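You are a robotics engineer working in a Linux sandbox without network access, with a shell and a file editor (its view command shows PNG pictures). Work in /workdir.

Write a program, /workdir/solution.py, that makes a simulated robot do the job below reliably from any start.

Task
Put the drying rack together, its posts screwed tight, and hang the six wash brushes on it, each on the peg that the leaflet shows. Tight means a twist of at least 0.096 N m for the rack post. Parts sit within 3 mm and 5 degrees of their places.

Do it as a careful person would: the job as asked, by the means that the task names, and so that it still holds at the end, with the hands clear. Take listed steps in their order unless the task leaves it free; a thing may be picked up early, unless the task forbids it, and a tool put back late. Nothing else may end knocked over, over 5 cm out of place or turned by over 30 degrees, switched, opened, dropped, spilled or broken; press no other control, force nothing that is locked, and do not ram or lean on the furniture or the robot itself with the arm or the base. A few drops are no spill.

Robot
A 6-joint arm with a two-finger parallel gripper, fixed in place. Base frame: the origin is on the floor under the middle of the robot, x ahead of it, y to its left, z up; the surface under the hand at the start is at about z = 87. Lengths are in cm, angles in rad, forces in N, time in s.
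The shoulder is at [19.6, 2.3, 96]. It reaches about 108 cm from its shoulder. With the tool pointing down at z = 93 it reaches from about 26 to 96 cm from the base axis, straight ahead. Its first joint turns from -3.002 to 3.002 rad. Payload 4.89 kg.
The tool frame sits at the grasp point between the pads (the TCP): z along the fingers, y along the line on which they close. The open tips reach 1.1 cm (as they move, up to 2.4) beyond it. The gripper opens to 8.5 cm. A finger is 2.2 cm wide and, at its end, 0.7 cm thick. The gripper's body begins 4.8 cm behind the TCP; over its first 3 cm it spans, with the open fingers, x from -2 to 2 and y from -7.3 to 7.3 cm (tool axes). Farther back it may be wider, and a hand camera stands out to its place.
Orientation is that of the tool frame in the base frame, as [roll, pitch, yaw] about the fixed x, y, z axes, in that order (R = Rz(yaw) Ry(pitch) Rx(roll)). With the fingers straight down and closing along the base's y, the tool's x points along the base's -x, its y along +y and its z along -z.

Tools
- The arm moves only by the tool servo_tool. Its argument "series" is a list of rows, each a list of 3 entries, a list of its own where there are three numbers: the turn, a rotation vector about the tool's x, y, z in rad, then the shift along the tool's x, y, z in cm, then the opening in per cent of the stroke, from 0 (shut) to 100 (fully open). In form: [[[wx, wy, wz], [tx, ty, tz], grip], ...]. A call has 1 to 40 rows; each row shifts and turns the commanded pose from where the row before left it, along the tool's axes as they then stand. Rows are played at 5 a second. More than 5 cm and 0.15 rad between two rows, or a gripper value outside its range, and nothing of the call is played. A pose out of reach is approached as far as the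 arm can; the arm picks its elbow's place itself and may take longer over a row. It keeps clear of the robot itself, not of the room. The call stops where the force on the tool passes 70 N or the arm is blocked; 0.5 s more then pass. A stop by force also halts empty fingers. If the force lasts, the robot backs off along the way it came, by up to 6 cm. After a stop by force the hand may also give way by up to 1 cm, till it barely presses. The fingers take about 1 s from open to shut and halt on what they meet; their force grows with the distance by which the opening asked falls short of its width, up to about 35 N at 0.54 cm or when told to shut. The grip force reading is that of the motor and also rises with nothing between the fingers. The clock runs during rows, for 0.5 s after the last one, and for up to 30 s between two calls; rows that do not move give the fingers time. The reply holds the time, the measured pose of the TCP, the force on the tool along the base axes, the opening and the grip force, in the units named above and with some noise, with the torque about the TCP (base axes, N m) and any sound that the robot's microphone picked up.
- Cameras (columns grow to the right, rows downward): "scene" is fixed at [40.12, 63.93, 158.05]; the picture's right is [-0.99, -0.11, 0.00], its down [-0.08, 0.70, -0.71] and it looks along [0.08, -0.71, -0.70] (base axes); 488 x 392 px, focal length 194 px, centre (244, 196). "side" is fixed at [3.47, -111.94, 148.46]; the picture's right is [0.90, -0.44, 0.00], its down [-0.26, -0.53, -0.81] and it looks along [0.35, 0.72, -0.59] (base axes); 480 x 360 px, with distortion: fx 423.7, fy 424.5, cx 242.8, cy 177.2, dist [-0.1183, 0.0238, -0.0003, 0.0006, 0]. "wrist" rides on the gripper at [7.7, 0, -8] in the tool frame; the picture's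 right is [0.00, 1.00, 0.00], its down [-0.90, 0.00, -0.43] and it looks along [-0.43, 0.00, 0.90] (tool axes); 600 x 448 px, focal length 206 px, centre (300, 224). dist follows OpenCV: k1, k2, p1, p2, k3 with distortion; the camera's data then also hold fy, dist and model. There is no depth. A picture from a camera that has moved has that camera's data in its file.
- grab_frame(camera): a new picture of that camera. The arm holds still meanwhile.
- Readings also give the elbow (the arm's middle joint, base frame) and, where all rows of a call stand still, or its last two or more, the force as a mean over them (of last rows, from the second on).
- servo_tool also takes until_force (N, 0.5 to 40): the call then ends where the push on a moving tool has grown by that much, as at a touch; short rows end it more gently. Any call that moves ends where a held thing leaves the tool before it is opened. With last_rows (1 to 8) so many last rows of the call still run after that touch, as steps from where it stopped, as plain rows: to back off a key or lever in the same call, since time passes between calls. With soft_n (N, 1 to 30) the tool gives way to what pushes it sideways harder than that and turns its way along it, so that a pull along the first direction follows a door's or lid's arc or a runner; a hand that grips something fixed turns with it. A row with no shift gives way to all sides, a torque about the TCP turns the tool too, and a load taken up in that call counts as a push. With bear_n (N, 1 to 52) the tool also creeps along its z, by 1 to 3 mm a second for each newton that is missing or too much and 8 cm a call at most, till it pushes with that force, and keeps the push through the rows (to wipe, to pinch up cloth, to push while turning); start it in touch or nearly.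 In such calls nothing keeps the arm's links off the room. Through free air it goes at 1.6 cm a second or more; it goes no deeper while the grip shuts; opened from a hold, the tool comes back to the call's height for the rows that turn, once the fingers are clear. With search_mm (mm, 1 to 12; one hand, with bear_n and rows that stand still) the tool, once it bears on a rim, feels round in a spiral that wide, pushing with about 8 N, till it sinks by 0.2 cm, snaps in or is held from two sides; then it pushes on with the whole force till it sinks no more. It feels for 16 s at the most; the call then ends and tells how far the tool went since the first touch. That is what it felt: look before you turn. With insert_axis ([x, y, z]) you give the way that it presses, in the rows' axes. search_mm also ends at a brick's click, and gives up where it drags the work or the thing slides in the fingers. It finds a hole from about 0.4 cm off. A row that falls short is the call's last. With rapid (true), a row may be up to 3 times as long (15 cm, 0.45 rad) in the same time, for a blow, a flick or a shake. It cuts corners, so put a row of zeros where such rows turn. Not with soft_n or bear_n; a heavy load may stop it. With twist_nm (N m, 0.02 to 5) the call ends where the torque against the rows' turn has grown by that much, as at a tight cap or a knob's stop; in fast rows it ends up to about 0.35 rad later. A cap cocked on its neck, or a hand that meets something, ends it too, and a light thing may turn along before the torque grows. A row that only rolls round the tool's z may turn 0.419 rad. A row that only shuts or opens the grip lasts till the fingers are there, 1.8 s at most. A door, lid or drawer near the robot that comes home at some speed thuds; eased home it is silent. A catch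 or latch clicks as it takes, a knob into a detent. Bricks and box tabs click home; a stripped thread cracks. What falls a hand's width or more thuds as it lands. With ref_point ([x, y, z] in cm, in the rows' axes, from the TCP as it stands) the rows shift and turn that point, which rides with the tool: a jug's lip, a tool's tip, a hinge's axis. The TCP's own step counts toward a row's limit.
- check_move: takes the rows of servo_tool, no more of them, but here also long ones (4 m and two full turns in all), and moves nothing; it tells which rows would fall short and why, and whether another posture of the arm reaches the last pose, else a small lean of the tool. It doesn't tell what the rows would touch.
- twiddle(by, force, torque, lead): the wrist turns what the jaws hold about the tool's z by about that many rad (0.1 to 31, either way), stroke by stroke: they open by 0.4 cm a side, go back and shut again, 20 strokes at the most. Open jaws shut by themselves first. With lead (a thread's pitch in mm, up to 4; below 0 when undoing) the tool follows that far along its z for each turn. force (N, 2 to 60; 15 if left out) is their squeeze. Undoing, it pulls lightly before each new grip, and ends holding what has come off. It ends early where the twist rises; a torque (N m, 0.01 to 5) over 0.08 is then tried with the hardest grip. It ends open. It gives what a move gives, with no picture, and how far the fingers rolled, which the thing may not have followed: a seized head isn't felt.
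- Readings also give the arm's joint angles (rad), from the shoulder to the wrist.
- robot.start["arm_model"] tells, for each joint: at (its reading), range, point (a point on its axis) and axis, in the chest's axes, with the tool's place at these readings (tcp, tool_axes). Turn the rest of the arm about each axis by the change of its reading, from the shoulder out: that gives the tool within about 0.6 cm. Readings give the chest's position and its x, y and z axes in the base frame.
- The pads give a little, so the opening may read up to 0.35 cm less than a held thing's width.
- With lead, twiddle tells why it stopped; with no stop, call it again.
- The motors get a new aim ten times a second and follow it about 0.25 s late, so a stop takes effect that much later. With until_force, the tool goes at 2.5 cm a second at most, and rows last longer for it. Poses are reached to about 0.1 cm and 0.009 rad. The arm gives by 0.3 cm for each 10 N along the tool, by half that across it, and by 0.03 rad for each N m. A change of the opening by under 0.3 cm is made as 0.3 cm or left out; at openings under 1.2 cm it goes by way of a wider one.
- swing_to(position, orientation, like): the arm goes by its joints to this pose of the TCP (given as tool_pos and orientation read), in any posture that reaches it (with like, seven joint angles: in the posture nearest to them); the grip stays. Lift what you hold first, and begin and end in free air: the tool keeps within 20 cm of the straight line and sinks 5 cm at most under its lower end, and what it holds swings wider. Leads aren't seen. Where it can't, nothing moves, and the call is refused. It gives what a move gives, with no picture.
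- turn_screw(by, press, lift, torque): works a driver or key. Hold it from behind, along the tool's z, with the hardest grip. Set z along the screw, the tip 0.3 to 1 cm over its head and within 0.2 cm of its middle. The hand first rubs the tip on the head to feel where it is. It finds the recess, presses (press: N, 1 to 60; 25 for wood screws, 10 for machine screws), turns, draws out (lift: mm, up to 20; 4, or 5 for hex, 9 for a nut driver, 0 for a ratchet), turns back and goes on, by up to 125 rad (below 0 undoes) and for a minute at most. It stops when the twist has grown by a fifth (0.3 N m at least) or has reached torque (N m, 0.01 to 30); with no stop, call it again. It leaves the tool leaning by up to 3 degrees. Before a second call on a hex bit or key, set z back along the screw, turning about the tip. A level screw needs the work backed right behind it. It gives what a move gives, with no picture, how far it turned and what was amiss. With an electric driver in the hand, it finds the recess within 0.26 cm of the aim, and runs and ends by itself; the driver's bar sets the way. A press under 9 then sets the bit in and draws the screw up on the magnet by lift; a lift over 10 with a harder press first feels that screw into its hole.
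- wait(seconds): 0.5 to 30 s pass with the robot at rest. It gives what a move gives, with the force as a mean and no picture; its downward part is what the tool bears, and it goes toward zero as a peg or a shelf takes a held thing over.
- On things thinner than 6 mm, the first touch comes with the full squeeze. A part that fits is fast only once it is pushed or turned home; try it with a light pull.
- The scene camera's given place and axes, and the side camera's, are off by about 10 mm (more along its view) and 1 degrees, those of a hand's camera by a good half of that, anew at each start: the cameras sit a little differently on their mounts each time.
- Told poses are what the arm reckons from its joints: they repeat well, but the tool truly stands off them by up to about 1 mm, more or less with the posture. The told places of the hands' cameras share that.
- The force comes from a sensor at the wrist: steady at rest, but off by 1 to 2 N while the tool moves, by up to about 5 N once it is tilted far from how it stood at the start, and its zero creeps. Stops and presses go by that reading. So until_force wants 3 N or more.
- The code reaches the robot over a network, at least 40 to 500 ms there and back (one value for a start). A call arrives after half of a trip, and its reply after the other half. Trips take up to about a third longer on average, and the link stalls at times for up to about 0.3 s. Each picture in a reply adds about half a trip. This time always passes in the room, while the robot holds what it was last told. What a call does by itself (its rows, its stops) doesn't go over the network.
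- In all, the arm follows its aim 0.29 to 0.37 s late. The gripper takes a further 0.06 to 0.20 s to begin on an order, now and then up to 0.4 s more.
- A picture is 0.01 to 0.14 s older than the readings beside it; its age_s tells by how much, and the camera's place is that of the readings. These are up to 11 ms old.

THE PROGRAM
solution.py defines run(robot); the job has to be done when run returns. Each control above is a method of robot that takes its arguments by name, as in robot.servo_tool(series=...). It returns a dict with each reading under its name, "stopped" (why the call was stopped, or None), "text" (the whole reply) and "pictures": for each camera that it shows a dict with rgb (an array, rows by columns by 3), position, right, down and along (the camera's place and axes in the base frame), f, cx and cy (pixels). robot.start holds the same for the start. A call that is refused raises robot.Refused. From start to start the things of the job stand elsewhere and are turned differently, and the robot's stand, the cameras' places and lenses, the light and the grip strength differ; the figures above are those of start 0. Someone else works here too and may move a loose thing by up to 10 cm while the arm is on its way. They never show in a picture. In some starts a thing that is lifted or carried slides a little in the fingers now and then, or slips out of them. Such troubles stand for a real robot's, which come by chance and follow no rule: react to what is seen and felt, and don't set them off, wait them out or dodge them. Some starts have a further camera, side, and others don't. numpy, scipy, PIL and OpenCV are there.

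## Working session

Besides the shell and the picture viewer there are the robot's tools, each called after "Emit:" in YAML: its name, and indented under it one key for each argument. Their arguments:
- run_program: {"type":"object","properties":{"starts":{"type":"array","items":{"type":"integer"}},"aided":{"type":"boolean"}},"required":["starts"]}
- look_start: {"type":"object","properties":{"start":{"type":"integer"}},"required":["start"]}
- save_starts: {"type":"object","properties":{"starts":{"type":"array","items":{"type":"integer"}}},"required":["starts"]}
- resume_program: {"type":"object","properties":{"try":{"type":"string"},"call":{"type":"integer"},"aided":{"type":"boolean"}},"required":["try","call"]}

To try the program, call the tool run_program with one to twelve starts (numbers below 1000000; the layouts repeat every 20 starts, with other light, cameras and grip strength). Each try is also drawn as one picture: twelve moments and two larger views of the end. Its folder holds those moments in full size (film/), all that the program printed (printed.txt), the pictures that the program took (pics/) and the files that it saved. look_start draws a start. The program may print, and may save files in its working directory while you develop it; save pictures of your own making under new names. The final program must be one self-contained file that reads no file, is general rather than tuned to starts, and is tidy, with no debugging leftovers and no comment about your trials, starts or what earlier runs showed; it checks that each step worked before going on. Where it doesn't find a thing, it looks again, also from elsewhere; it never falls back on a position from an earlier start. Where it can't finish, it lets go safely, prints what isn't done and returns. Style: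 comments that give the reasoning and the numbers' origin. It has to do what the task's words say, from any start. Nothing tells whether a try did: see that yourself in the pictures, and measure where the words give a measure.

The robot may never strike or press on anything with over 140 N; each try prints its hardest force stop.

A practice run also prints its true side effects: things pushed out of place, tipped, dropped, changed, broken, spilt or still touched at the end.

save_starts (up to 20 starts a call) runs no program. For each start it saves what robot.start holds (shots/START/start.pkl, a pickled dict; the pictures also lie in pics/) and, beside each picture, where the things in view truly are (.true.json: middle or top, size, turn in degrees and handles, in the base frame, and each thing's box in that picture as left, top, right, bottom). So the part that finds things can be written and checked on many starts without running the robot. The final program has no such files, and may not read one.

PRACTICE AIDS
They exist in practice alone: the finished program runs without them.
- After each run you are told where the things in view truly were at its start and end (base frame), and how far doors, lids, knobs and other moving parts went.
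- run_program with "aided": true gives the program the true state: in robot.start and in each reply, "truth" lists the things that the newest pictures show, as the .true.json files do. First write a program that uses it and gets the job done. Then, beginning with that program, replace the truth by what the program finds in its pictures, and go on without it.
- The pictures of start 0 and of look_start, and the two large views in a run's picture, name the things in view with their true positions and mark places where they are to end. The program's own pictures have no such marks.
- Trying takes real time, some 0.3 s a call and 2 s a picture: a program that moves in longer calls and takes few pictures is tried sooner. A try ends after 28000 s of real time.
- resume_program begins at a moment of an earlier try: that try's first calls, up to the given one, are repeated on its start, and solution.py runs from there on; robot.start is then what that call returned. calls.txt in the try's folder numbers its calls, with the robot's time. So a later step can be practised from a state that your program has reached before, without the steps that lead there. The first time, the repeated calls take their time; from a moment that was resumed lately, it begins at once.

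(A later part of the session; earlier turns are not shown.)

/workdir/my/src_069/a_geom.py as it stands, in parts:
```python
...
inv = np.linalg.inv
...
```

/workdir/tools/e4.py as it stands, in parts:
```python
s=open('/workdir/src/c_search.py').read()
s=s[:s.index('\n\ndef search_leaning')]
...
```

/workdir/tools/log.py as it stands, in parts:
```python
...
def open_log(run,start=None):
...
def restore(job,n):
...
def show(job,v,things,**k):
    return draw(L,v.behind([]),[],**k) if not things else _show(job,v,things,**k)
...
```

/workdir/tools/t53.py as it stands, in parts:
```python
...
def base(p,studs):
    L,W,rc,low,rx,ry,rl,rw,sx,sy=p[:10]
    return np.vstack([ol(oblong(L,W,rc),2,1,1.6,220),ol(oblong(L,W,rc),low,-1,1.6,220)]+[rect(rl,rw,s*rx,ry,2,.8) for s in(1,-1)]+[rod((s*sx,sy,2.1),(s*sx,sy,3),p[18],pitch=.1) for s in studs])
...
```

Emit:
run_program:
  starts: [440,441,444,448,449,450,452,453]

```text
start 440: the program ran to its end; ended at 752 s after 232 calls; force stops 0; side effects: none; picture: runs/074_start440/film.png
truly, at the start (base frame, cm): drying rack base middle [46.4, -61.9, 88.6], turned -89.0 degrees; drip dish middle [36.7, -56.6, 87.8], turned -89.0 degrees; drip dish middle [36.4, -69.5, 87.8], turned -88.0 degrees; peg rail middle [27.7, -60.9, 87.8], turned -86.0 degrees; red wash brush middle [30.3, -35.8, 88.5], turned -87.0 degrees; yellow wash brush middle [29.9, -23.5, 88.5], turned -87.0 degrees; green wash brush middle [31.0, -44.0, 88.5], turned -87.0 degrees; blue wash brush middle [30.5, -27.6, 88.5], turned -87.0 degrees; white wash brush middle [31.3, -39.9, 88.5], turned -87.0 degrees; black wash brush middle [31.1, -31.7, 88.5], turned -87.0 degrees; rack post middle [47.8, -29.8, 97.6], turned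 -86.0 degrees; rack post middle [48.2, -36.2, 97.6], turned -86.0 degrees
truly, at the end (base frame, cm): drying rack base middle [46.6, -61.8, 88.6], turned -88.0 degrees; drip dish middle [44.7, -56.1, 89.1], turned -88.0 degrees; drip dish middle [45.1, -67.7, 89.1], turned -88.0 degrees; peg rail middle [27.7, -60.9, 87.8], turned -86.0 degrees; red wash brush middle [30.1, -35.9, 88.5], turned -88.0 degrees; yellow wash brush middle [29.9, -23.5, 88.5], turned -87.0 degrees; green wash brush middle [31.0, -44.0, 88.5], turned -87.0 degrees; blue wash brush middle [30.5, -27.6, 88.5], turned -87.0 degrees; white wash brush middle [31.2, -39.9, 88.5], turned -87.0 degrees; black wash brush middle [30.1, -31.7, 88.5], turned -89.0 degrees; rack post middle [48.8, -54.2, 98.4], turned 9.0 degrees; rack post middle [49.3, -69.4, 98.4], turned -64.0 degrees; drying rack leaflet middle [64.0, -57.6, 100.3], turned -90.0 degrees; post holder middle [48.8, -38.2, 88.1], turned -73.0 degrees; lid middle [62.0, -29.0, 103.7], turned 180.0 degrees; brush rest middle [31.4, -33.7, 87.6], turned -87.0 degrees
truly, parts that move: art cupboard drawer slides from 0 (shut) to 445 (open) mm: 0 at the start, 0 to 0 on the way, 0 at the end
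                                                                                                                                                                                                                                                                                                                                                                                                                                                                                                                                                                                                                                                                                                                                                                                                                                                                                                                                                                                                                                                                                                                                                                                                                                                                                                                                                                                                                                                                                                                                                                                                                                                                                                                                                      
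#36 left dish: the fingers met something 0.6 cm before the dish
  found dish [-10.  -12.4   0.8] z[-0.  0.  1.]
#88 right post: TEST DROP row 12 at [-13.8   2.2  15.2]
  found post [-24.   -7.    0.9] z[-0.98 -0.19  0.  ]
#110 right post: the post has to be taken another way
  found post [-0.1 -9.9  1. ] z[-1.  0.  0.]
#136 right post: the post stands on its stud, and has to be taken from above
  found post [ 7.7  2.5 11.7] z[ 0. -0.  1.]
#161 left post: the post is not where it was
  found post [-33.4   2.3  10.7] z[-0.13  0.05  0.99]
#177 left post: TEST DROP row 10 at [-23.5   2.4  15.1]
  found post [-16.2  -0.4   3.3] z[ 0.95 -0.28  0.13]
#210 left post: the post stands on its stud, and has to be taken from above
  found post [-7.7  2.5 11.7] z[0. 0. 1.]
posts [(True, True), (True, True)]
cpu 127

start 441: the program ran to its end; ended at 526 s after 128 calls; force stops 0; side effects: none; picture: runs/074_start441/film.png
truly, at the start (base frame, cm): drying rack base middle [43.5, -54.7, 88.6], turned -89.0 degrees; drip dish middle [32.7, -51.1, 87.8], turned -77.0 degrees; drip dish middle [30.1, -66.1, 87.8], turned -98.0 degrees; peg rail middle [20.7, -55.8, 87.8], turned -94.0 degrees; red wash brush middle [26.5, -31.8, 88.5], turned -94.0 degrees; yellow wash brush middle [27.6, -19.6, 88.5], turned -94.0 degrees; green wash brush middle [26.3, -40.0, 88.5], turned -94.0 degrees; blue wash brush middle [27.7, -23.7, 88.5], turned -94.0 degrees; white wash brush middle [27.0, -36.0, 88.5], turned -94.0 degrees; black wash brush middle [27.8, -27.8, 88.5], turned -94.0 degrees; rack post middle [40.7, -25.4, 97.6], turned -73.0 degrees; rack post middle [42.6, -31.5, 97.6], turned -73.0 degrees; lid middle [57.0, -24.0, 103.7], turned 180.0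 degrees; glass storage jar middle [57.0, -24.0, 95.2], turned 180.0 degrees; post holder middle [41.7, -28.5, 88.1], turned -73.0 degrees
truly, at the end (base frame, cm): drying rack base middle [43.5, -54.7, 88.6], turned -89.0 degrees; drip dish middle [41.7, -49.0, 89.1], turned -89.0 degrees; drip dish middle [41.9, -60.6, 89.1], turned -89.0 degrees; peg rail middle [20.7, -55.8, 87.8], turned -94.0 degrees; red wash brush middle [26.5, -31.8, 88.5], turned -94.0 degrees; yellow wash brush middle [27.6, -19.6, 88.5], turned -94.0 degrees; green wash brush middle [26.3, -40.0, 88.5], turned -94.0 degrees; blue wash brush middle [27.7, -23.7, 88.5], turned -94.0 degrees; white wash brush middle [27.0, -36.0, 88.5], turned -94.0 degrees; black wash brush middle [27.8, -27.8, 88.5], turned -94.0 degrees; rack post middle [45.8, -47.1, 98.4], turned 115.0 degrees; rack post middle [46.1, -62.3, 98.4], turned -134.0 degrees; lid middle [57.0, -24.0, 103.7], turned 180.0 degrees; drying rack leaflet middle [60.9, -59.1, 100.3], turned -87.0 degrees; post holder middle [41.7, -28.5, 88.1], turned -73.0 degrees; brush rest middle [27.8, -29.9, 87.6], turned -94.0 degrees
truly, parts that move: art cupboard drawer slides from 0 (shut) to 445 (open) mm: 0 at the start, 0 to 0 on the way, 0 at the end
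   fit base v[38] s0.76 l0.92 n546 step [ 0.008 -0.056 -0.    -0.     0.    -0.002] mid [ 43.454 -54.73   88.559]
      fit base v[38] s0.76 l0.92 n547 step [ 0.015 -0.057 -0.     0.     0.    -0.002] mid [ 43.454 -54.738  88.559]
      fit base v[38] s0.75 l0.92 n547 step [ 0.005 -0.056 -0.    -0.     0.    -0.002] mid [ 43.454 -54.727  88.559]
      fit post v[38] s0.62 l0.92 n281 step [0.025 0.037 0.    0.    0.    0.   ] mid [ 45.769 -47.117  98.359]
                                                                                                                                                                                                                                                                                                                                                                                                                                                                                                                                                                                                                                                                                                                                                                                                                                                                                                                                                                                                                                                                                                                                                                                                                                                                                                                                                                                                                                                                                                                                                                                                                                                                                                                                                                                                                                                                                                                                                                            
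#75 right post: TEST DROP row 32 at [ 4.6  2.3 15. ]
  found post [ 2.4  2.2 11.4] z[-0.  0.  1.]
posts [(True, True), (True, True)]
cpu 86

start 444: the program ran to its end; ended at 803 s after 268 calls; force stops 0; side effects: none; picture: runs/074_start444/film.png
truly, at the start (base frame, cm): drying rack base middle [47.4, -58.2, 88.6], turned -85.0 degrees; drip dish middle [37.1, -51.6, 87.8], turned -91.0 degrees; drip dish middle [36.5, -64.7, 87.8], turned -98.0 degrees; peg rail middle [26.8, -62.0, 87.8], turned -97.0 degrees; red wash brush middle [33.2, -29.7, 88.5], turned -80.0 degrees; yellow wash brush middle [31.3, -17.6, 88.5], turned -80.0 degrees; green wash brush middle [34.9, -37.7, 88.5], turned -80.0 degrees; blue wash brush middle [32.4, -21.5, 88.5], turned -80.0 degrees; white wash brush middle [34.6, -33.6, 88.5], turned -80.0 degrees; black wash brush middle [33.5, -25.5, 88.5], turned -80.0 degrees; rack post middle [50.1, -23.7, 97.6], turned -106.0 degrees; rack post middle [48.4, -29.9, 97.6], turned -106.0 degrees; brush rest middle [34.0, -27.5, 87.6], turned -80.0 degrees; post holder middle [49.3, -26.8, 88.1], turned -106.0 degrees; lid middle [62.0, -24.0, 103.7], turned -180.0 degrees; glass storage jar middle [62.0, -24.0, 95.2], turned -180.0 degrees
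truly, at the end (base frame, cm): drying rack base middle [47.5, -58.4, 88.6], turned -85.0 degrees; drip dish middle [45.3, -52.8, 89.1], turned -85.0 degrees; drip dish middle [46.4, -64.3, 89.1], turned -85.0 degrees; peg rail middle [26.8, -62.0, 87.8], turned -97.0 degrees; red wash brush middle [33.2, -29.7, 88.5], turned -80.0 degrees; yellow wash brush middle [31.3, -17.6, 88.5], turned -80.0 degrees; green wash brush middle [34.9, -37.7, 88.5], turned -80.0 degrees; blue wash brush middle [32.4, -21.5, 88.5], turned -80.0 degrees; white wash brush middle [34.6, -33.6, 88.5], turned -80.0 degrees; black wash brush middle [33.5, -25.5, 88.5], turned -80.0 degrees; rack post middle [50.1, -23.7, 97.6], turned -106.0 degrees; rack post middle [34.5, -59.2, 88.0], turned 5.0 degrees; dropper middle [40.0, -78.0, 87.7], turned -160.0 degrees; art cupboard drawer middle [42.7, -50.0, 73.9], slid to 0.0 (shut 0.0, open 44.5); drying rack leaflet middle [66.4, -57.1, 100.3], turned -92.0 degrees; saucer middle [38.0, -102.0, 88.0], turned -180.0 degrees
truly, parts that move: art cupboard drawer slides from 0 (shut) to 445 (open) mm: 0 at the start, 0 to 0 on the way, 0 at the end
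                                                                                                                                                                                                                                                                                                                                                                                                                                                                                                                                                                                                                                                                                                                                                                                                                                                                                                                                                                                                                                                                                                                                                                                                                                                                                                                                                                                                                                                                                                                                          
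#75 right post: TEST DROP row 37 at [ 3.2  2.5 14.9]
  found post [13.7  3.7  2.7] z[ 0.97 -0.06 -0.23]
#123 right post: the post has to be taken another way
  found post [  0.1 -12.9   0.9] z[ 1.   -0.    0.01]
#154 right post: the base is not where it was
  found base [0.2 0.1 1.6] z[0. 0. 1.]
  found post [  0.2 -12.9   0.8] z[ 1. -0.  0.]
#176 right post: the post is not where it was
  found post [  0.2 -12.9   0.9] z[1.   0.   0.02]
#193 right post: the base is not where it was
  found base [0.1 0.1 1.6] z[0. 0. 1.]
#205 right post: the base is not where it was
  found base [0.2 0.1 1.6] z[0. 0. 1.]
#215 right post: the base is not where it was
  found base [0.1 0.1 1.6] z[0. 0. 1.]
  found post [  0.1 -13.1   1. ] z[-1. -0. -0.]
#237 right post: the post is not where it was
  found post [  0.1 -13.1   1. ] z[-1. -0. -0.]
#254 right post: the base is not where it was
  found base [0.2 0.  1.6] z[0. 0. 1.]
#264 right post: the base is not where it was
posts [(False, False), (False, False)]
cpu 235

start 448: the program ran to its end; ended at 631 s after 180 calls; force stops 0; side effects: none; picture: runs/074_start448/film.png
truly, at the start (base frame, cm): drying rack base middle [49.8, -53.7, 88.6], turned -91.0 degrees; drip dish middle [38.0, -46.0, 87.8], turned -81.0 degrees; drip dish middle [37.2, -60.0, 87.8], turned -60.0 degrees; peg rail middle [26.8, -54.3, 87.8], turned -85.0 degrees; red wash brush middle [33.6, -28.1, 88.5], turned -87.0 degrees; yellow wash brush middle [33.1, -15.8, 88.5], turned -87.0 degrees; green wash brush middle [34.5, -36.2, 88.5], turned -87.0 degrees; blue wash brush middle [33.7, -19.8, 88.5], turned -87.0 degrees; white wash brush middle [34.6, -32.1, 88.5], turned -87.0 degrees; black wash brush middle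 [34.3, -23.9, 88.5], turned -87.0 degrees; rack post middle [46.8, -26.0, 97.6], turned -79.0 degrees; rack post middle [48.0, -32.2, 97.6], turned -79.0 degrees
truly, at the end (base frame, cm): drying rack base middle [50.0, -53.8, 88.6], turned -92.0 degrees; drip dish middle [48.5, -48.0, 89.1], turned -92.0 degrees; drip dish middle [48.1, -59.6, 89.1], turned -91.0 degrees; peg rail middle [26.8, -54.3, 87.8], turned -85.0 degrees; red wash brush middle [33.6, -28.1, 88.5], turned -87.0 degrees; yellow wash brush middle [33.1, -15.8, 88.5], turned -87.0 degrees; green wash brush middle [34.5, -36.2, 88.5], turned -87.0 degrees; blue wash brush middle [33.7, -19.8, 88.5], turned -87.0 degrees; white wash brush middle [34.6, -32.1, 88.5], turned -87.0 degrees; black wash brush middle [34.3, -23.9, 88.5], turned -87.0 degrees; rack post middle [52.7, -46.3, 98.4], turned 109.0 degrees; rack post middle [52.2, -61.5, 98.4], turned -13.0 degrees; lid middle [62.0, -24.0, 103.7], turned -180.0 degrees; drying rack leaflet middle [66.5, -56.5, 100.3], turned -91.0 degrees; post holder middle [47.4, -29.1, 88.1], turned -79.0 degrees; glass storage jar middle [62.0, -24.0, 95.2], turned -180.0 degrees
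truly, parts that move: art cupboard drawer slides from 0 (shut) to 445 (open) mm: 0 at the start, 0 to 0 on the way, 0 at the end
0.005] mid [ 49.977 -53.786  88.61 ]
      fit base v[58] s0.68 l0.89 n577 step [-0.058 -0.031 -0.    -0.    -0.    -0.005] mid [ 49.977 -53.785  88.61 ]
      fit post v[58] s0.68 l0.93 n278 step [ 0.047  0.096  0.    -0.    -0.     0.   ] mid [ 52.675 -46.308  98.41 ]
                                                                                                                                                                                                                                                                                                                                                                                                                                                                                                                                                                                                                                                                                                                                                                                                                                                                                                                                                                                                                                                                                                                                                                                                                                                                                                                                                                                                                                                                                                                                                                                                                                                                                                                                                                                                                                                                                                                                                                            
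#40 left dish: it slipped out of the fingers
  found dish [-5.6 -7.   0.9] z[0. 0. 1.]
#95 right post: TEST DROP row 14 at [-8.3 -0.  15.1]
  found post [-10.4  -0.4  12.4] z[-0.  0.  1.]
#139 left post: TEST DROP row 0 at [-7.5  2.6 13.7]
  found post [-7.5  2.7 11.8] z[-0.  0.  1.]
posts [(True, True), (True, True)]
cpu 119

start 449: the program ran to its end; ended at 358 s after 120 calls; force stops 0; side effects: none; picture: runs/074_start449/film.png
truly, at the start (base frame, cm): drying rack base middle [35.3, -63.2, 88.6], turned -134.0 degrees; drip dish middle [34.9, -47.2, 87.8], turned -117.0 degrees; drip dish middle [24.7, -56.1, 87.8], turned -126.0 degrees; peg rail middle [21.4, -45.6, 87.8], turned -125.0 degrees; red wash brush middle [43.0, -30.0, 88.5], turned -134.0 degrees; yellow wash brush middle [51.6, -21.3, 88.5], turned -134.0 degrees; green wash brush middle [37.6, -36.2, 88.5], turned -134.0 degrees; blue wash brush middle [49.1, -24.5, 88.5], turned -134.0 degrees; white wash brush middle [40.7, -33.5, 88.5], turned -134.0 degrees; black wash brush middle [46.5, -27.7, 88.5], turned -134.0 degrees; rack post middle [51.1, -44.6, 97.6], turned -105.0 degrees; rack post middle [49.4, -50.8, 97.6], turned -105.0 degrees; lid middle [69.3, -46.7, 103.7], turned 135.0 degrees; brush rest middle [45.3, -29.4, 87.6], turned -134.0 degrees; post holder middle [50.3, -47.7, 88.1], turned -105.0 degrees; glass storage jar middle [69.3, -46.7, 95.2], turned 135.0 degrees
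truly, at the end (base frame, cm): drying rack base middle [35.3, -63.2, 88.6], turned -134.0 degrees; drip dish middle [38.2, -57.9, 89.1], turned -134.0 degrees; drip dish middle [30.1, -66.2, 89.1], turned -134.0 degrees; peg rail middle [21.4, -45.6, 87.8], turned -125.0 degrees; red wash brush middle [43.0, -30.0, 88.5], turned -134.0 degrees; yellow wash brush middle [51.6, -21.3, 88.5], turned -134.0 degrees; green wash brush middle [37.6, -36.2, 88.5], turned -134.0 degrees; blue wash brush middle [49.1, -24.5, 88.5], turned -134.0 degrees; white wash brush middle [40.7, -33.5, 88.5], turned -134.0 degrees; black wash brush middle [46.5, -27.7, 88.5], turned -134.0 degrees; rack post middle [51.1, -44.6, 97.6], turned -106.0 degrees; rack post middle [55.8, -51.3, 88.0], turned 137.0 degrees; post holder middle [50.2, -47.7, 88.1], turned -106.0 degrees; brush rest middle [45.3, -29.4, 87.6], turned -134.0 degrees; lid middle [69.3, -46.7, 103.7], turned 135.0 degrees; glass storage jar middle [69.3, -46.7, 95.2], turned 135.0 degrees
                                                                                                                                                                                                                                                                                                                                                                                                                                                                                                                                                                                                                                                                                                                                                                                                                                                                                                                                                                                                                                                                                                                                                                                                                                                                                                                                                                                            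                          
#73 right post: TEST DROP row 8 at [-10.1   1.8  15.1]
  found post [-22.8   6.3   1. ] z[-1.   -0.04  0.02]
#80 right post: the fingers can't get at the post as it lay
  found post [-22.8   6.3   1. ] z[-1.   -0.03  0.  ]
#85 right post: the fingers can't get at the post as it lay
  found post [-22.8   6.3   1. ] z[-1.   -0.04 -0.  ]
#90 right post: the fingers can't get at the post as it lay
  found post [-22.8   6.3   1. ] z[-1.   -0.03  0.  ]
#95 right post: the fingers can't get at the post as it lay
  found post [-22.8   6.3   1. ] z[-1.   -0.03  0.  ]
#100 right post: the fingers can't get at the post as it lay
  found post [-22.8   6.3   1. ] z[-1.   -0.03  0.  ]
#105 right post: the fingers can't get at the post as it lay
  found post [-22.8   6.2   1. ] z[-1.   -0.02 -0.  ]
#110 right post: the fingers can't get at the post as it lay
  found post [-22.8   6.3   1. ] z[-1.   -0.03  0.  ]
#115 right post: the fingers can't get at the post as it lay
  found post [-22.8   6.3   1. ] z[-1.   -0.03  0.  ]
#120 right post: the fingers can't get at the post as it lay
posts [(False, False), (False, False)]
cpu 152

start 450: the program ran to its end; ended at 720 s after 206 calls; force stops 0; side effects: none; picture: runs/074_start450/film.png
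truly, at the start (base frame, cm): drying rack base middle [78.5, -29.7, 88.6], turned -92.0 degrees; drip dish middle [65.8, -17.3, 87.8], turned -89.0 degrees; drip dish middle [66.3, -36.5, 87.8], turned 86.0 degrees; peg rail middle [58.0, -29.9, 87.8], turned -85.0 degrees; red wash brush middle [63.0, 1.4, 88.5], turned -88.0 degrees; yellow wash brush middle [62.8, 13.7, 88.5], turned -88.0 degrees; green wash brush middle [63.7, -6.8, 88.5], turned -88.0 degrees; blue wash brush middle [63.4, 9.6, 88.5], turned -88.0 degrees; white wash brush middle [64.0, -2.7, 88.5], turned -88.0 degrees; black wash brush middle [63.9, 5.5, 88.5], turned -88.0 degrees; rack post middle [80.2, 5.5, 97.6], turned -122.0 degrees; rack post middle [76.9, 0.1, 97.6], turned -122.0 degrees; brush rest middle [64.2, 3.5, 87.6], turned -88.0 degrees; post holder middle [78.5, 2.8, 88.1], turned -122.0 degrees; lid middle [92.0, 6.0, 103.7], turned -180.0 degrees; glass storage jar middle [92.0, 6.0, 95.2], turned -180.0 degrees
truly, at the end (base frame, cm): drying rack base middle [78.5, -29.6, 88.6], turned -92.0 degrees; drip dish middle [77.0, -23.7, 89.1], turned -92.0 degrees; drip dish middle [76.6, -35.3, 89.1], turned 88.0 degrees; peg rail middle [58.0, -29.9, 87.8], turned -85.0 degrees; red wash brush middle [63.0, 1.4, 88.5], turned -88.0 degrees; yellow wash brush middle [62.8, 13.7, 88.5], turned -88.0 degrees; green wash brush middle [63.7, -6.8, 88.5], turned -88.0 degrees; blue wash brush middle [63.4, 9.6, 88.5], turned -88.0 degrees; white wash brush middle [64.0, -2.7, 88.5], turned -88.0 degrees; black wash brush middle [63.9, 5.5, 88.5], turned -88.0 degrees; rack post middle [81.3, -22.1, 98.4], turned -38.0 degrees; rack post middle [80.7, -37.3, 98.4],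 turned 133.0 degrees; drying rack leaflet middle [96.0, -24.3, 100.3], turned -88.0 degrees; lid middle [92.0, 6.0, 103.7], turned -180.0 degrees; dropper middle [70.0, -48.0, 87.7], turned -160.0 degrees; post holder middle [78.5, 2.8, 88.1], turned -122.0 degrees
truly, parts that move: art cupboard drawer slides from 0 (shut) to 445 (open) mm: 0 at the start, 0 to 0 on the way, 0 at the end
44  88.641]
      fit post v[64] s0.66 l0.75 n275 step [ 0.042  0.074 -0.    -0.     0.     0.   ] mid [ 81.208 -22.086  98.441]
                                                                                                                                                                                                                                                                                                                                                                                                                                                                                                                                                                                                                                                                                                                                                                                                                                                                                                                                                                                                                                                                                                                                                                                                                                                                                                                                                                                                                                                                                                                                                                                                                                                                                                                                                                                                                                                                                                                                                 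                           
#74 right post: TEST DROP row 31 at [-13.   -0.4  15.2]
  found post [-15.4  -1.    9.4] z[0. 0. 1.]
#113 right post: the post has to be taken another way
  found post [  0.2 -13.3   9.3] z[ 0. -0.  1.]
#150 left post: TEST DROP row 6 at [-28.    0.9  15.1]
  found post [-19.1   1.8   2.1] z[0.99 0.03 0.13]
#184 left post: the post stands on its stud, and has to be taken from above
  found post [-7.7  2.5 11.8] z[0. 0. 1.]
posts [(True, True), (True, True)]
cpu 120

start 452: the program ran to its end; ended at 712 s after 206 calls; force stops 0; side effects: none; picture: runs/074_start452/film.png
truly, at the start (base frame, cm): drying rack base middle [38.0, -68.4, 88.6], turned -137.0 degrees; drip dish middle [36.2, -53.5, 87.8], turned 28.0 degrees; drip dish middle [24.1, -65.8, 87.8], turned -129.0 degrees; peg rail middle [24.3, -48.7, 87.8], turned 56.0 degrees; red wash brush middle [46.8, -35.9, 88.5], turned -127.0 degrees; yellow wash brush middle [54.4, -26.2, 88.5], turned -127.0 degrees; green wash brush middle [42.2, -42.7, 88.5], turned -127.0 degrees; blue wash brush middle [52.2, -29.7, 88.5], turned -127.0 degrees; white wash brush middle [45.0, -39.7, 88.5], turned -127.0 degrees; black wash brush middle [50.1, -33.3, 88.5], turned -127.0 degrees; rack post middle [56.7, -46.0, 97.6], turned -109.0 degrees; rack post middle [54.6, -52.0, 97.6], turned -109.0 degrees; brush rest middle [49.0, -35.0, 87.6], turned -127.0 degrees; post holder middle [55.6, -49.0, 88.1], turned -109.0 degrees; lid middle [69.3, -53.7, 103.7], turned 135.0 degrees; dropper middle [15.6, -76.4, 87.7], turned 155.0 degrees
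truly, at the end (base frame, cm): drying rack base middle [38.0, -68.4, 88.6], turned -137.0 degrees; drip dish middle [41.1, -63.2, 89.1], turned 42.0 degrees; drip dish middle [32.6, -71.2, 89.1], turned -137.0 degrees; peg rail middle [24.3, -48.7, 87.8], turned 56.0 degrees; red wash brush middle [46.8, -35.9, 88.5], turned -127.0 degrees; yellow wash brush middle [54.4, -26.2, 88.5], turned -127.0 degrees; green wash brush middle [42.2, -42.7, 88.5], turned -127.0 degrees; blue wash brush middle [52.2, -29.7, 88.5], turned -127.0 degrees; white wash brush middle [45.0, -39.7, 88.5], turned -127.0 degrees; black wash brush middle [50.1, -33.3, 88.5], turned -127.0 degrees; rack post middle [45.3, -65.1, 98.4], turned 31.0 degrees; rack post middle [34.2, -75.4, 98.4], turned -153.0 degrees; drying rack leaflet middle [50.2, -80.6, 100.3], turned -135.0 degrees; lid middle [69.3, -53.7, 103.7], turned 135.0 degrees; post holder middle [55.6, -49.0, 88.1], turned -109.0 degrees; dropper middle [15.6, -76.4, 87.7], turned 155.0 degrees
truly, parts that move: art cupboard drawer slides from 0 (shut) to 445 (open) mm: 0 at the start, 0 to 0 on the way, 0 at the end
                                                                                                                                                                                                                                                                                                                                                                                                                                                                                                                                                                                                                                                                                                                                                                                                                                                                                                                                                                                                                                                                                                                                                                                                                                                              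                                                                                                                                                                                                                                                                                                                                                                                                                                                                                                                                                                                                                                                                  
#33 left dish: the dish is not where it was
  found dish [-11.4 -17.4   0.8] z[-0.  0.  1.]
#82 right post: TEST DROP row 18 at [-6.6  1.  15.1]
  found post [-8.6  8.5  9. ] z[0.02 0.74 0.67]
#102 right post: the base is not where it was
  found base [ 0.  -0.1  1.6] z[0. 0. 1.]
#112 right post: the base is not where it was
  found base [ 0.  -0.   1.6] z[0. 0. 1.]
  found post [ -0.  -12.9   1. ] z[-0.87  0.5  -0.  ]
#154 right post: the post stopped 0.9 cm over its seat
#162 right post: the post stands on its stud, and has to be taken from above
  found post [ 7.7  2.5 11.8] z[-0.  0.  1.]
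posts [(True, True), (True, True)]
cpu 124

start 453: the program ran to its end; ended at 660 s after 187 calls; force stops 0; side effects: none; picture: runs/074_start453/film.png
truly, at the start (base frame, cm): drying rack base middle [47.8, -51.3, 88.6], turned -91.0 degrees; drip dish middle [37.1, -49.8, 87.8], turned -111.0 degrees; drip dish middle [37.9, -64.9, 87.8], turned -86.0 degrees; peg rail middle [26.9, -55.7, 87.8], turned 81.0 degrees; red wash brush middle [33.8, -27.1, 88.5], turned -91.0 degrees; yellow wash brush middle [34.3, -14.8, 88.5], turned -91.0 degrees; green wash brush middle [34.0, -35.3, 88.5], turned -91.0 degrees; blue wash brush middle [34.6, -19.0, 88.5], turned -91.0 degrees; white wash brush middle [34.5, -31.3, 88.5], turned -91.0 degrees; black wash brush middle [34.9, -23.1, 88.5], turned -91.0 degrees; rack post middle [48.8, -25.0, 97.6], turned -86.0 degrees; rack post middle [49.3, -31.4, 97.6], turned -86.0 degrees; brush rest middle [35.0, -25.1, 87.6], turned -91.0 degrees; dropper middle [40.0, -78.0, 87.7], turned -160.0 degrees; post holder middle [49.0, -28.2, 88.1], turned -86.0 degrees; art cupboard drawer middle [42.7, -50.0, 73.9], slid to 0.0 (shut 0.0, open 44.5)
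truly, at the end (base frame, cm): drying rack base middle [47.9, -51.3, 88.6], turned -92.0 degrees; drip dish middle [46.4, -45.4, 89.1], turned -92.0 degrees; drip dish middle [46.0, -57.1, 89.1], turned -92.0 degrees; peg rail middle [26.9, -55.7, 87.8], turned 81.0 degrees; red wash brush middle [33.8, -27.1, 88.5], turned -91.0 degrees; green wash brush middle [34.0, -35.3, 88.5], turned -91.0 degrees; blue wash brush middle [34.6, -19.0, 88.5], turned -91.0 degrees; white wash brush middle [34.5, -31.3, 88.5], turned -91.0 degrees; black wash brush middle [34.9, -23.1, 88.5], turned -91.0 degrees; rack post middle [50.6, -43.8, 98.4], turned 100.0 degrees; rack post middle [50.2, -59.0, 98.4], turned -111.0 degrees; lid middle [62.0, -24.0, 103.7], turned -180.0 degrees; post holder middle [49.0, -28.2, 88.1], turned -86.0 degrees; drying rack leaflet middle [65.2, -57.0, 100.3], turned -90.0 degrees; glass storage jar middle [62.0, -24.0, 95.2], turned -180.0 degrees; brush rest middle [35.0, -25.1, 87.6], turned -91.0 degrees
truly, parts that move: art cupboard drawer slides from 0 (shut) to 445 (open) mm: 0 at the start, 0 to 0 on the way, 0 at the end
     fit post v[59] s0.64 l0.89 n276 step [ 0.04   0.074  0.    -0.    -0.    -0.   ] mid [ 50.533 -43.783  98.419]
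                                                                                                                                                                                                                                                                                                                                                                                                                                                                                                                                                                                                                                                                                                                                                                                                                                                                                                                                                                                                                                                                                                                                                                                                                                                                                                                                                                                                                                                                                                                                                                                                                                                                                                                                                                                                                                                                                                                                                                            
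#73 right post: TEST DROP row 20 at [-1.7  2.  15.1]
  found post [9.1 1.2 3. ] z[ 1. -0.  0.]
#93 right post: the base is not where it was
  found base [ 0.  -0.   1.6] z[0. 0. 1.]
#103 right post: the base is not where it was
  found base [ 0.  -0.   1.6] z[0. 0. 1.]
  found post [ -0.  -13.1   1. ] z[-1.  0. -0.]
#142 right post: the post stands on its stud, and has to be taken from above
  found post [ 7.7  2.5 11.8] z[ 0. -0.  1.]
posts [(True, True), (True, True)]
cpu 117
```

```bash
cd /workdir; for r in 444 452 453; do echo == $r; grep -n -B4 "^right post: the base is not where" runs/074_start$r/printed.txt | grep "fit base\|view" | cut -c1-130 | awk 'NR%3==1' | head -8; done; grep -n "def good" -A4 src/c_vision.py; grep -n "class Fit" -A28 src/c_vision.py
```

```text
== 444
933-      fit base v[57] s0.38 l0.97 n45 step [-0.005  0.042 -0.    -0.     0.    -0.001] mid [ 47.528 -58.38   88.649]
1121-      fit base v[73] s0.40 l0.95 n72 step [-0.014 -0.002 -0.    -0.     0.    -0.001] mid [ 47.474 -58.337  88.649]
1173-      fit base v[79] s0.46 l0.89 n73 step [ 0.028 -0.023 -0.    -0.     0.     0.002] mid [ 47.458 -58.144  88.649]
1210-      fit base v[84] s0.40 l0.94 n71 step [-0.007  0.002 -0.    -0.     0.    -0.   ] mid [ 47.486 -58.355  88.649]
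1398-      fit base v[100] s0.14 l0.00 n7 step [-0.02  -0.033 -0.    -0.     0.    -0.002] mid [ 47.452 -58.322  88.649]
1435-      fit base v[105] s0.18 l0.00 n11 step [-0.01   0.028 -0.    -0.     0.     0.002] mid [ 47.468 -58.36   88.649]
== 452
452-      fit base v[36] s0.99 l0.00 n9 step [-0.104 -0.     0.    -0.     0.     0.001] mid [ 38.077 -68.297  88.681]
489-      fit base v[41] s0.79 l0.50 n19 step [-0.108  0.003 -0.     0.     0.     0.001] mid [ 38.038 -68.292  88.681]
== 453
420-      fit base v[31] s0.61 l0.00 n4 step [-0.074  0.     0.    -0.     0.     0.001] mid [ 47.732 -51.292  88.619]
457-      fit base v[36] s0.96 l0.00 n5 step [-0.089  0.    -0.    -0.     0.     0.001] mid [ 47.724 -51.246  88.619]
308:    def good(self):
309-        """A thing is still there if its edges are: they score 0.5 to 0.9, and grain, shadows or
310-        other things under 0.45."""
311-        return self.score > 0.47
312-
295:class Fit:
296-    """A part's pose, the share of its edges that is found there, and how many points were in view and found."""
297-
298-    def __init__(self, T, support=0.0, count=0, hits=0.0):
299-        self.T, self.support, self.count, self.hits = T, support, count, hits
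300-        self.sureness = np.zeros((6, 6))  # the inverse covariance of a step from T
301-        self.likeness = 1.0  # how well the colour agrees
302-
303-    @property
304-    def score(self):
305-        return self.support * min(self.count / 60, 1)
306-
307-    @property
308-    def good(self):
309-        """A thing is still there if its edges are: they score 0.5 to 0.9, and grain, shadows or
310-        other things under 0.45."""
311-        return self.score > 0.47
312-
313-    @property
314-    def merit(self):
315-        """In a search the colour counts as well."""
316-        return self.score * min(self.likeness / 0.55, 1)
317-
318-
319-def fit(pairs, T, doubt):
320-    """Fit a part to pairs of edges and a view. `doubt` is how far off T may be, in each of its six freedoms."""
321-    doubt = np.asarray(doubt, float)
322-    start, random = T, np.random.default_rng(0)
323-    # A random search, narrowing round its best tries, gets past the neighbouring edges that
```

```bash
cd /workdir/tools && cat > t126.py <<'P'
from log import *
ims=[]
for run,ns in (('074_start444',(57,73,100,105)),('074_start452',(36,41)),('074_start453',(31,36))):
    job=open_log(run)
    for n in ns:
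        v=restore(job,n)
        print(run,n,'hand in base',(inv(job.base.T)@v.hand)[:3,3].round(1),'z',(inv(job.base.T)@v.hand)[:3,2].round(2),'x',(inv(job.base.T)@v.hand)[:3,0].round(2),'hold',job.hold[:3,3].round(1))
        ims.append(show(job,v,[job.base,job.held],k=1,crop=False,label='%s v%d'%(run[-3:],n)))
cv2.imwrite('/workdir/my/o.png',np.vstack([np.hstack(ims[i:i+2]) for i in range(0,8,2)]))
P
python3 t126.py
```

```text
074_start444 57 hand in base [ 4.5  2.4 18.2] z [ 0.94 -0.   -0.33] x [-0.33 -0.01 -0.94] hold [-1.6  0.  12.5]
074_start444 73 hand in base [ 4.2  2.3 15.6] z [ 0.93  0.   -0.36] x [-0.36  0.   -0.93] hold [-1.8  0.   9.9]
074_start444 100 hand in base [ 4.3  2.4 21.4] z [ 0.94  0.   -0.33] x [-0.33 -0.01 -0.94] hold [-1.8  0.  15.7]
074_start444 105 hand in base [ 4.3  2.5 21.5] z [ 0.94 -0.   -0.35] x [-0.35 -0.   -0.94] hold [-1.8  0.  15.8]
074_start452 36 hand in base [ 4.5  1.5 18.7] z [ 0.81  0.46 -0.35] x [-0.3  -0.18 -0.94] hold [-1.8  0.  12.8]
074_start452 41 hand in base [ 4.4  2.4 18.6] z [ 0.93 -0.01 -0.36] x [-0.36  0.01 -0.93] hold [-1.8 -0.  12.9]
074_start453 31 hand in base [ 4.4  1.4 21.7] z [ 0.82  0.48 -0.33] x [-0.29 -0.16 -0.94] hold [-1.8  0.  15.9]
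074_start453 36 hand in base [ 4.5  1.5 21.6] z [ 0.81  0.48 -0.34] x [-0.3  -0.16 -0.94] hold [-1.8  0.  16. ]
```

View /workdir/my/o.png

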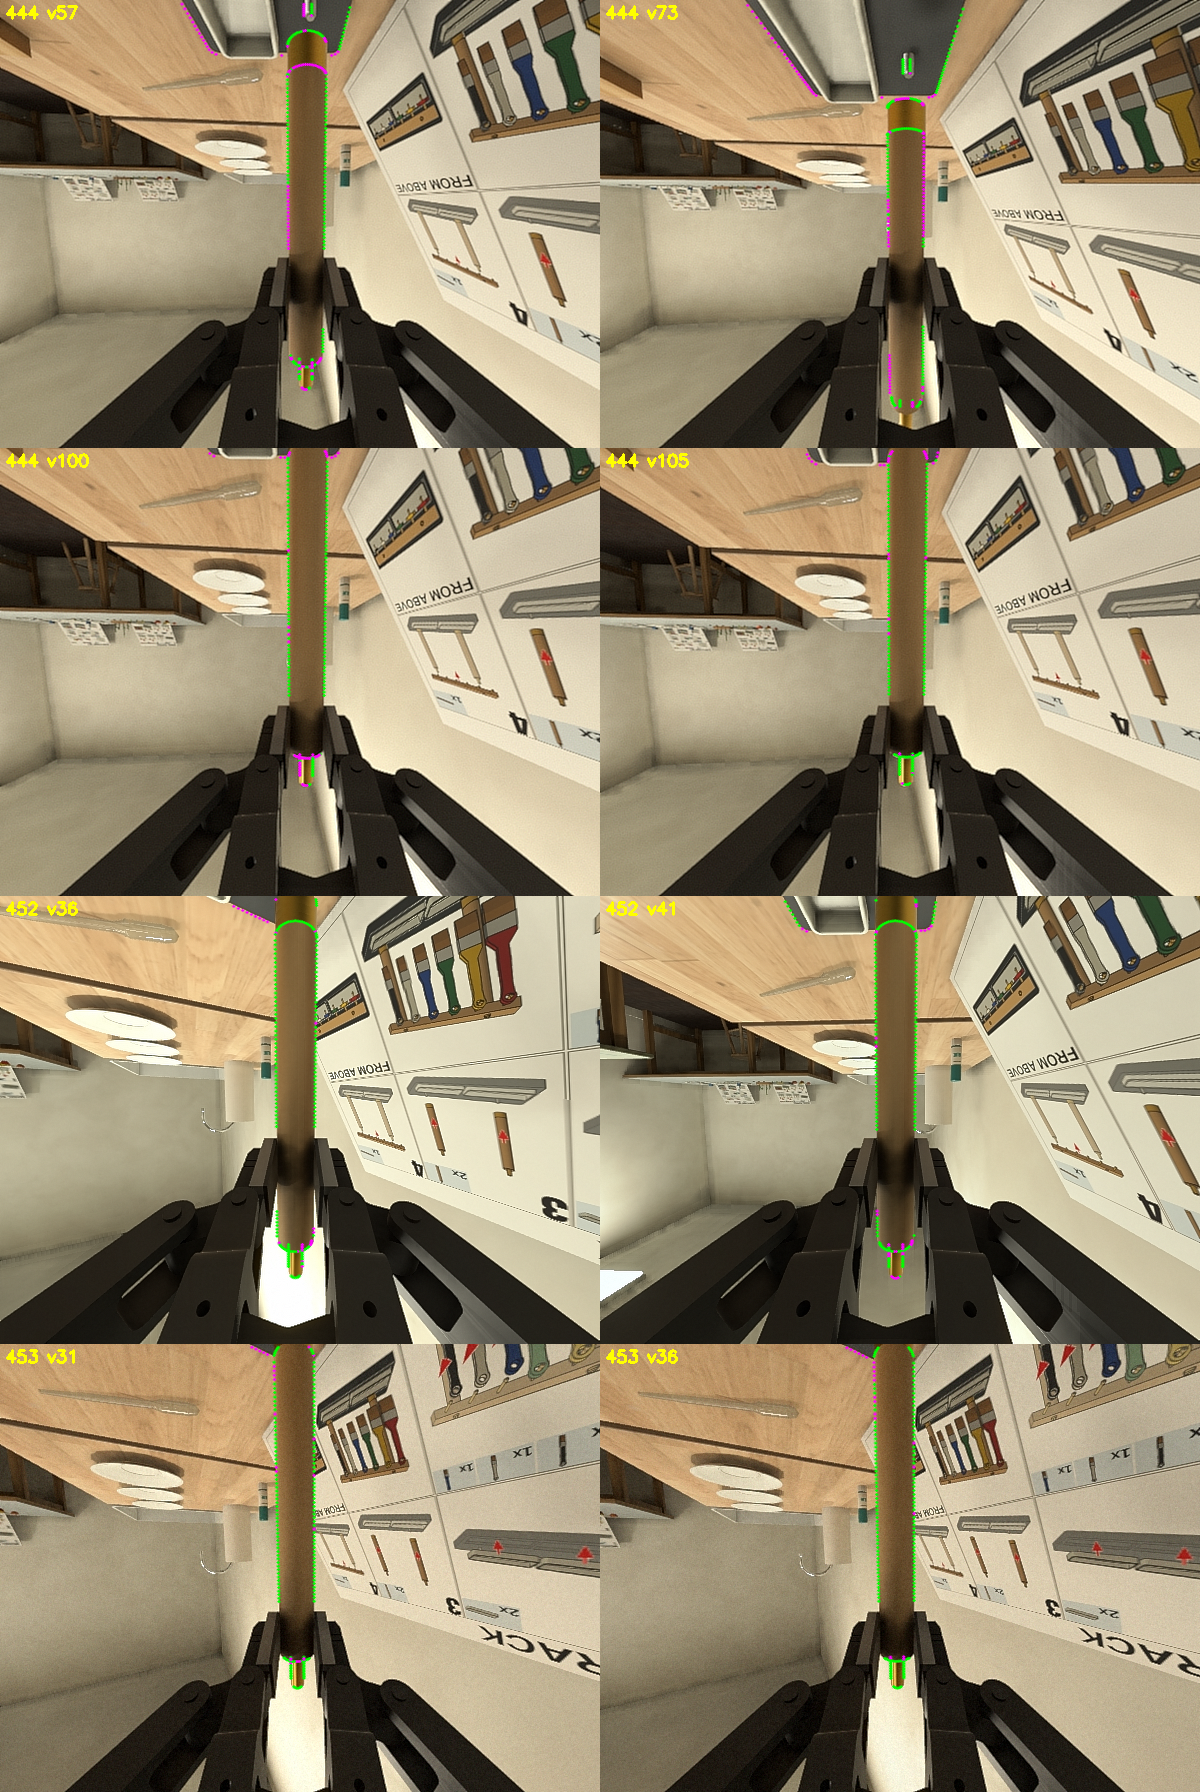

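```bash
cd /workdir && python3 - <<'P'
import re,glob,numpy as np
rows=[]
for f in glob.glob('runs/0[5-7]*/printed.txt'):
    step=None;seen=set()
    for l in open(f):
        if l.startswith('=='): step=l[3:].split(' #')[0]
        m=re.match(r'\s+fit base v\[(\d+)\] s([\d.]+) l[\d.]+ n(\d+)',l)
        if m and m.group(1) not in seen and step and ('post' in step or 'dish' in step or step=='rail'):
            seen.add(m.group(1)); rows.append((step.split()[-1],float(m.group(2)),int(m.group(3)),f[5:17],int(m.group(1))))
for k in ('dish','post','rail'):
    n=np.array([r[2] for r in rows if r[0]==k]); print(k,len(n),np.percentile(n,[0,1,2,5,25,50]))
print(sorted([r for r in rows if r[2]<220],key=lambda r:r[2]))
P
```

```text
dish 157 [ 80.    86.48  97.48 103.8  128.   162.  ]
post 141 [  4.    5.8   8.6  42.  157.  269. ]
rail 30 [ 58.    58.29  58.58  59.9   68.   108.5 ]
[('post', 0.61, 4, '074_start453', 31), ('post', 0.96, 5, '074_start453', 36), ('post', 0.14, 7, '074_start444', 100), ('post', 0.99, 9, '074_start452', 36), ('post', 0.18, 11, '074_start444', 105), ('post', 0.79, 19, '074_start452', 41), ('post', 0.83, 39, '074_start453', 47), ('post', 0.8, 42, '074_start453', 48), ('post', 0.38, 45, '074_start444', 57), ('rail', 0.98, 58, '066_start411', 44), ('post', 0.59, 58, '074_start440', 42), ('rail', 0.98, 59, '051_start330', 42), ('rail', 0.98, 61, '064_start399', 61), ('post', 0.61, 61, '074_start440', 43), ('rail', 0.98, 61, '068_start441', 43), ('rail', 0.98, 62, '051_start331', 44), ('rail', 0.97, 63, '058_start363', 38), ('rail', 0.97, 64, '051_start334', 43), ('rail', 0.97, 65, '058_start359', 45), ('post', 0.42, 71, '074_start444', 78), ('post', 0.4, 71, '074_start444', 84), ('post', 0.4, 72, '074_start444', 73), ('post', 0.46, 73, '074_start444', 79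), ('rail', 0.95, 77, '062_start372', 36), ('rail', 0.97, 78, '066_start387', 41), ('dish', 0.97, 80, '074_start452', 26), ('dish', 0.96, 82, '070_start452', 21), ('post', 0.67, 86, '074_start452', 53), ('post', 0.7, 86, '074_start452', 55), ('post', 0.73, 88, '074_start452', 54), ('rail', 0.74, 89, '066_start387', 42), ('post', 0.93, 89, '062_start372', 26), ('dish', 0.91, 90, '074_start444', 21), ('dish', 0.96, 97, '058_start363', 21), ('dish', 0.87, 101, '066_start387', 18), ('dish', 0.86, 101, '066_start387', 24), ('post', 0.98, 101, '074_start450', 47), ('dish', 0.91, 102, '070_start448', 21), ('dish', 0.84, 103, '074_start448', 27), ('post', 0.74, 103, '074_start452', 52), ('dish', 0.73, 104, '074_start441', 21), ('dish', 0.76, 104, '070_start444', 21), ('dish', 0.87, 105, '062_start372', 21), ('post', 0.73, 105, '072_start444', 44), ('dish', 0.78, 105, '064_start399', 45), ('rail', 0.81, 106, '058_start359', 46), ('dish', 0.7, 106, '070_start441', 26), ('dish', 0.88, 106, '051_start331', 29), ('dish', 0.91, 107, '074_start453', 21), ('rail', 0.7, 107, '068_start441', 44), ('rail', 0.57, 108, '062_start372', 37), ('dish', 0.86, 108, '070_start453', 21), ('rail', 0.68, 108, '058_start363', 39), ('dish', 0.83, 108, '070_start450', 27), ('dish', 0.82, 108, '051_start330', 21), ('rail', 0.66, 109, '064_start399', 62), ('dish', 0.84, 110, '058_start359', 29), ('dish', 0.88, 110, '066_start411', 29), ('rail', 0.78, 112, '051_start334', 44), ('dish', 0.89, 112, '074_start440', 26), ('post', 0.86, 113, '062_start372', 25), ('dish', 0.86, 113, '070_start440', 21), ('dish', 0.81, 114, '074_start448', 22), ('dish', 0.88, 117, '066_start387', 23), ('post', 0.9, 117, '074_start450', 46), ('dish', 0.94, 118, '070_start452', 22), ('rail', 0.67, 118, '051_start331', 45), ('dish',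 0.87, 119, '066_start387', 19), ('dish', 0.93, 119, '074_start452', 27), ('dish', 0.68, 119, '074_start450', 21), ('rail', 0.78, 121, '066_start411', 45), ('dish', 0.81, 122, '070_start449', 21), ('dish', 0.91, 122, '051_start330', 20), ('dish', 0.82, 123, '070_start448', 16), ('dish', 0.86, 124, '058_start359', 28), ('rail', 0.64, 124, '051_start330', 43), ('dish', 0.89, 125, '074_start452', 21), ('dish', 0.8, 126, '066_start387', 17), ('dish', 0.96, 126, '066_start387', 25), ('dish', 0.87, 126, '070_start452', 20), ('post', 0.76, 126, '072_start444', 43), ('dish', 0.96, 127, '070_start448', 22), ('dish', 0.8, 127, '074_start449', 21), ('dish', 0.97, 128, '074_start448', 28), ('dish', 0.53, 128, '068_start441', 26), ('dish', 0.71, 132, '051_start334', 26), ('dish', 0.77, 132, '074_start440', 25), ('dish', 0.79, 133, '074_start448', 21), ('dish', 0.73, 134, '070_start440', 20), ('dish', 0.86, 135, '051_start334', 27), ('post', 0.94, 136, '052_start330', 1), ('dish', 0.73, 136, '070_start448', 15), ('dish', 0.74, 136, '074_start440', 21), ('dish', 0.8, 137, '062_start372', 20), ('post', 0.91, 137, '066_start411', 33), ('dish', 0.94, 137, '074_start452', 22), ('dish', 0.9, 137, '070_start448', 20), ('post', 0.89, 137, '070_start448', 31), ('dish', 0.85, 139, '074_start452', 25), ('dish', 0.9, 140, '074_start448', 26), ('dish', 0.7, 142, '070_start449', 16), ('dish', 0.91, 143, '062_start372', 22), ('post', 0.9, 147, '068_start441', 30), ('post', 0.89, 147, '051_start330', 26), ('dish', 0.92, 148, '070_start444', 22), ('dish', 0.88, 149, '074_start453', 20), ('dish', 0.79, 149, '066_start411', 28), ('dish', 0.89, 149, '070_start453', 20), ('post', 0.93, 150, '058_start359', 34), ('dish', 0.89, 150, '074_start444', 22), ('dish', 0.72, 150, '074_start449', 16), ('post', 0.92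, 151, '051_start331', 33), ('post', 0.94, 152, '070_start440', 38), ('dish', 0.82, 154, '074_start441', 22), ('dish', 0.82, 154, '070_start450', 22), ('dish', 0.83, 155, '070_start441', 27), ('post', 0.89, 155, '051_start334', 32), ('dish', 0.92, 155, '058_start363', 22), ('post', 0.9, 156, '058_start363', 27), ('dish', 0.84, 156, '051_start330', 22), ('post', 0.89, 157, '070_start440', 39), ('dish', 0.73, 157, '058_start363', 15), ('dish', 0.69, 158, '064_start399', 40), ('dish', 0.73, 158, '064_start399', 46), ('dish', 0.85, 159, '074_start449', 22), ('dish', 0.84, 160, '058_start359', 30), ('dish', 0.88, 160, '070_start440', 22), ('dish', 0.75, 160, '074_start440', 20), ('dish', 0.75, 160, '068_start441', 15), ('dish', 0.87, 161, '070_start449', 22), ('dish', 0.65, 161, '062_start372', 15), ('dish', 0.65, 161, '062_start372', 16), ('dish', 0.88, 161, '074_start440', 27), ('dish', 0.74, 161, '068_start441', 27), ('dish', 0.86, 162, '070_start450', 28), ('dish', 0.83, 163, '058_start359', 24), ('dish', 0.89, 163, '074_start453', 22), ('dish', 0.68, 164, '066_start411', 24), ('dish', 0.93, 165, '066_start411', 30), ('dish', 0.84, 165, '070_start453', 22), ('dish', 0.8, 165, '051_start330', 15), ('dish', 0.72, 166, '058_start359', 23), ('dish', 0.79, 166, '074_start444', 20), ('dish', 0.8, 166, '070_start444', 20), ('dish', 0.72, 166, '058_start363', 16), ('dish', 0.73, 166, '051_start330', 16), ('dish', 0.87, 167, '074_start448', 23), ('dish', 0.86, 168, '051_start331', 30), ('dish', 0.75, 168, '058_start363', 20), ('dish', 0.73, 169, '074_start441', 16), ('dish', 0.78, 169, '074_start450', 22), ('dish', 0.78, 169, '068_start441', 16), ('dish', 0.86, 170, '070_start450', 23), ('post', 0.92, 171, '064_start399', 50), ('dish', 0.59, 172, '074_start441', 20), ('dish', 0.65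, 172, '064_start399', 44), ('dish', 0.77, 172, '070_start450', 21), ('dish', 0.66, 173, '070_start441', 25), ('dish', 0.75, 173, '070_start440', 16), ('dish', 0.82, 174, '051_start331', 28), ('post', 0.79, 174, '051_start330', 25), ('dish', 0.63, 175, '070_start452', 15), ('dish', 0.8, 175, '074_start450', 15), ('dish', 0.61, 175, '068_start441', 25), ('dish', 0.74, 176, '074_start441', 15), ('dish', 0.75, 176, '070_start449', 15), ('dish', 0.76, 176, '074_start449', 15), ('dish', 0.83, 176, '070_start450', 26), ('post', 0.9, 177, '052_start330', 2), ('dish', 0.91, 182, '064_start399', 41), ('post', 0.9, 182, '070_start450', 37), ('dish', 0.83, 184, '074_start450', 16), ('dish', 0.71, 187, '074_start444', 15), ('dish', 0.76, 187, '066_start411', 23), ('dish', 0.77, 187, '070_start444', 15), ('dish', 0.9, 190, '074_start452', 20), ('dish', 0.74, 190, '074_start450', 20), ('dish', 0.8, 193, '070_start449', 20), ('dish', 0.88, 193, '070_start440', 15), ('dish', 0.75, 196, '074_start449', 20), ('dish', 0.82, 199, '051_start334', 25), ('dish', 0.91, 204, '058_start363', 17), ('dish', 0.79, 206, '062_start372', 17), ('post', 0.77, 207, '051_start334', 34), ('dish', 0.68, 207, '070_start452', 16), ('dish', 0.87, 207, '070_start448', 17), ('rail', 0.64, 208, '068_start441', 42), ('post', 0.93, 209, '066_start387', 30), ('post', 0.77, 209, '070_start440', 40), ('dish', 0.87, 210, '074_start441', 17), ('post', 0.93, 210, '051_start334', 33), ('dish', 0.7, 210, '070_start453', 15), ('post', 0.78, 210, '074_start440', 49), ('rail', 0.55, 210, '051_start330', 41), ('dish', 0.67, 211, '051_start331', 23), ('rail', 0.61, 211, '058_start363', 37), ('post', 0.92, 211, '070_start450', 38), ('post', 0.95, 212, '066_start387', 31), ('rail', 0.57, 212, '062_start372', 35), ('post', 0.92, 212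, '064_start399', 51), ('post', 0.9, 212, '051_start331', 34), ('post', 0.96, 213, '058_start359', 35), ('dish', 0.67, 213, '074_start453', 15), ('post', 0.91, 213, '066_start411', 34), ('post', 0.9, 213, '058_start363', 28), ('dish', 0.66, 214, '051_start334', 15), ('rail', 0.6, 214, '066_start411', 43), ('post', 0.91, 215, '070_start448', 32), ('post', 0.88, 216, '074_start448', 38), ('post', 0.93, 216, '052_start330', 3), ('post', 0.95, 217, '074_start441', 32), ('dish', 0.84, 218, '066_start387', 20), ('dish', 0.84, 218, '070_start444', 17), ('dish', 0.88, 219, '058_start359', 25)]
```

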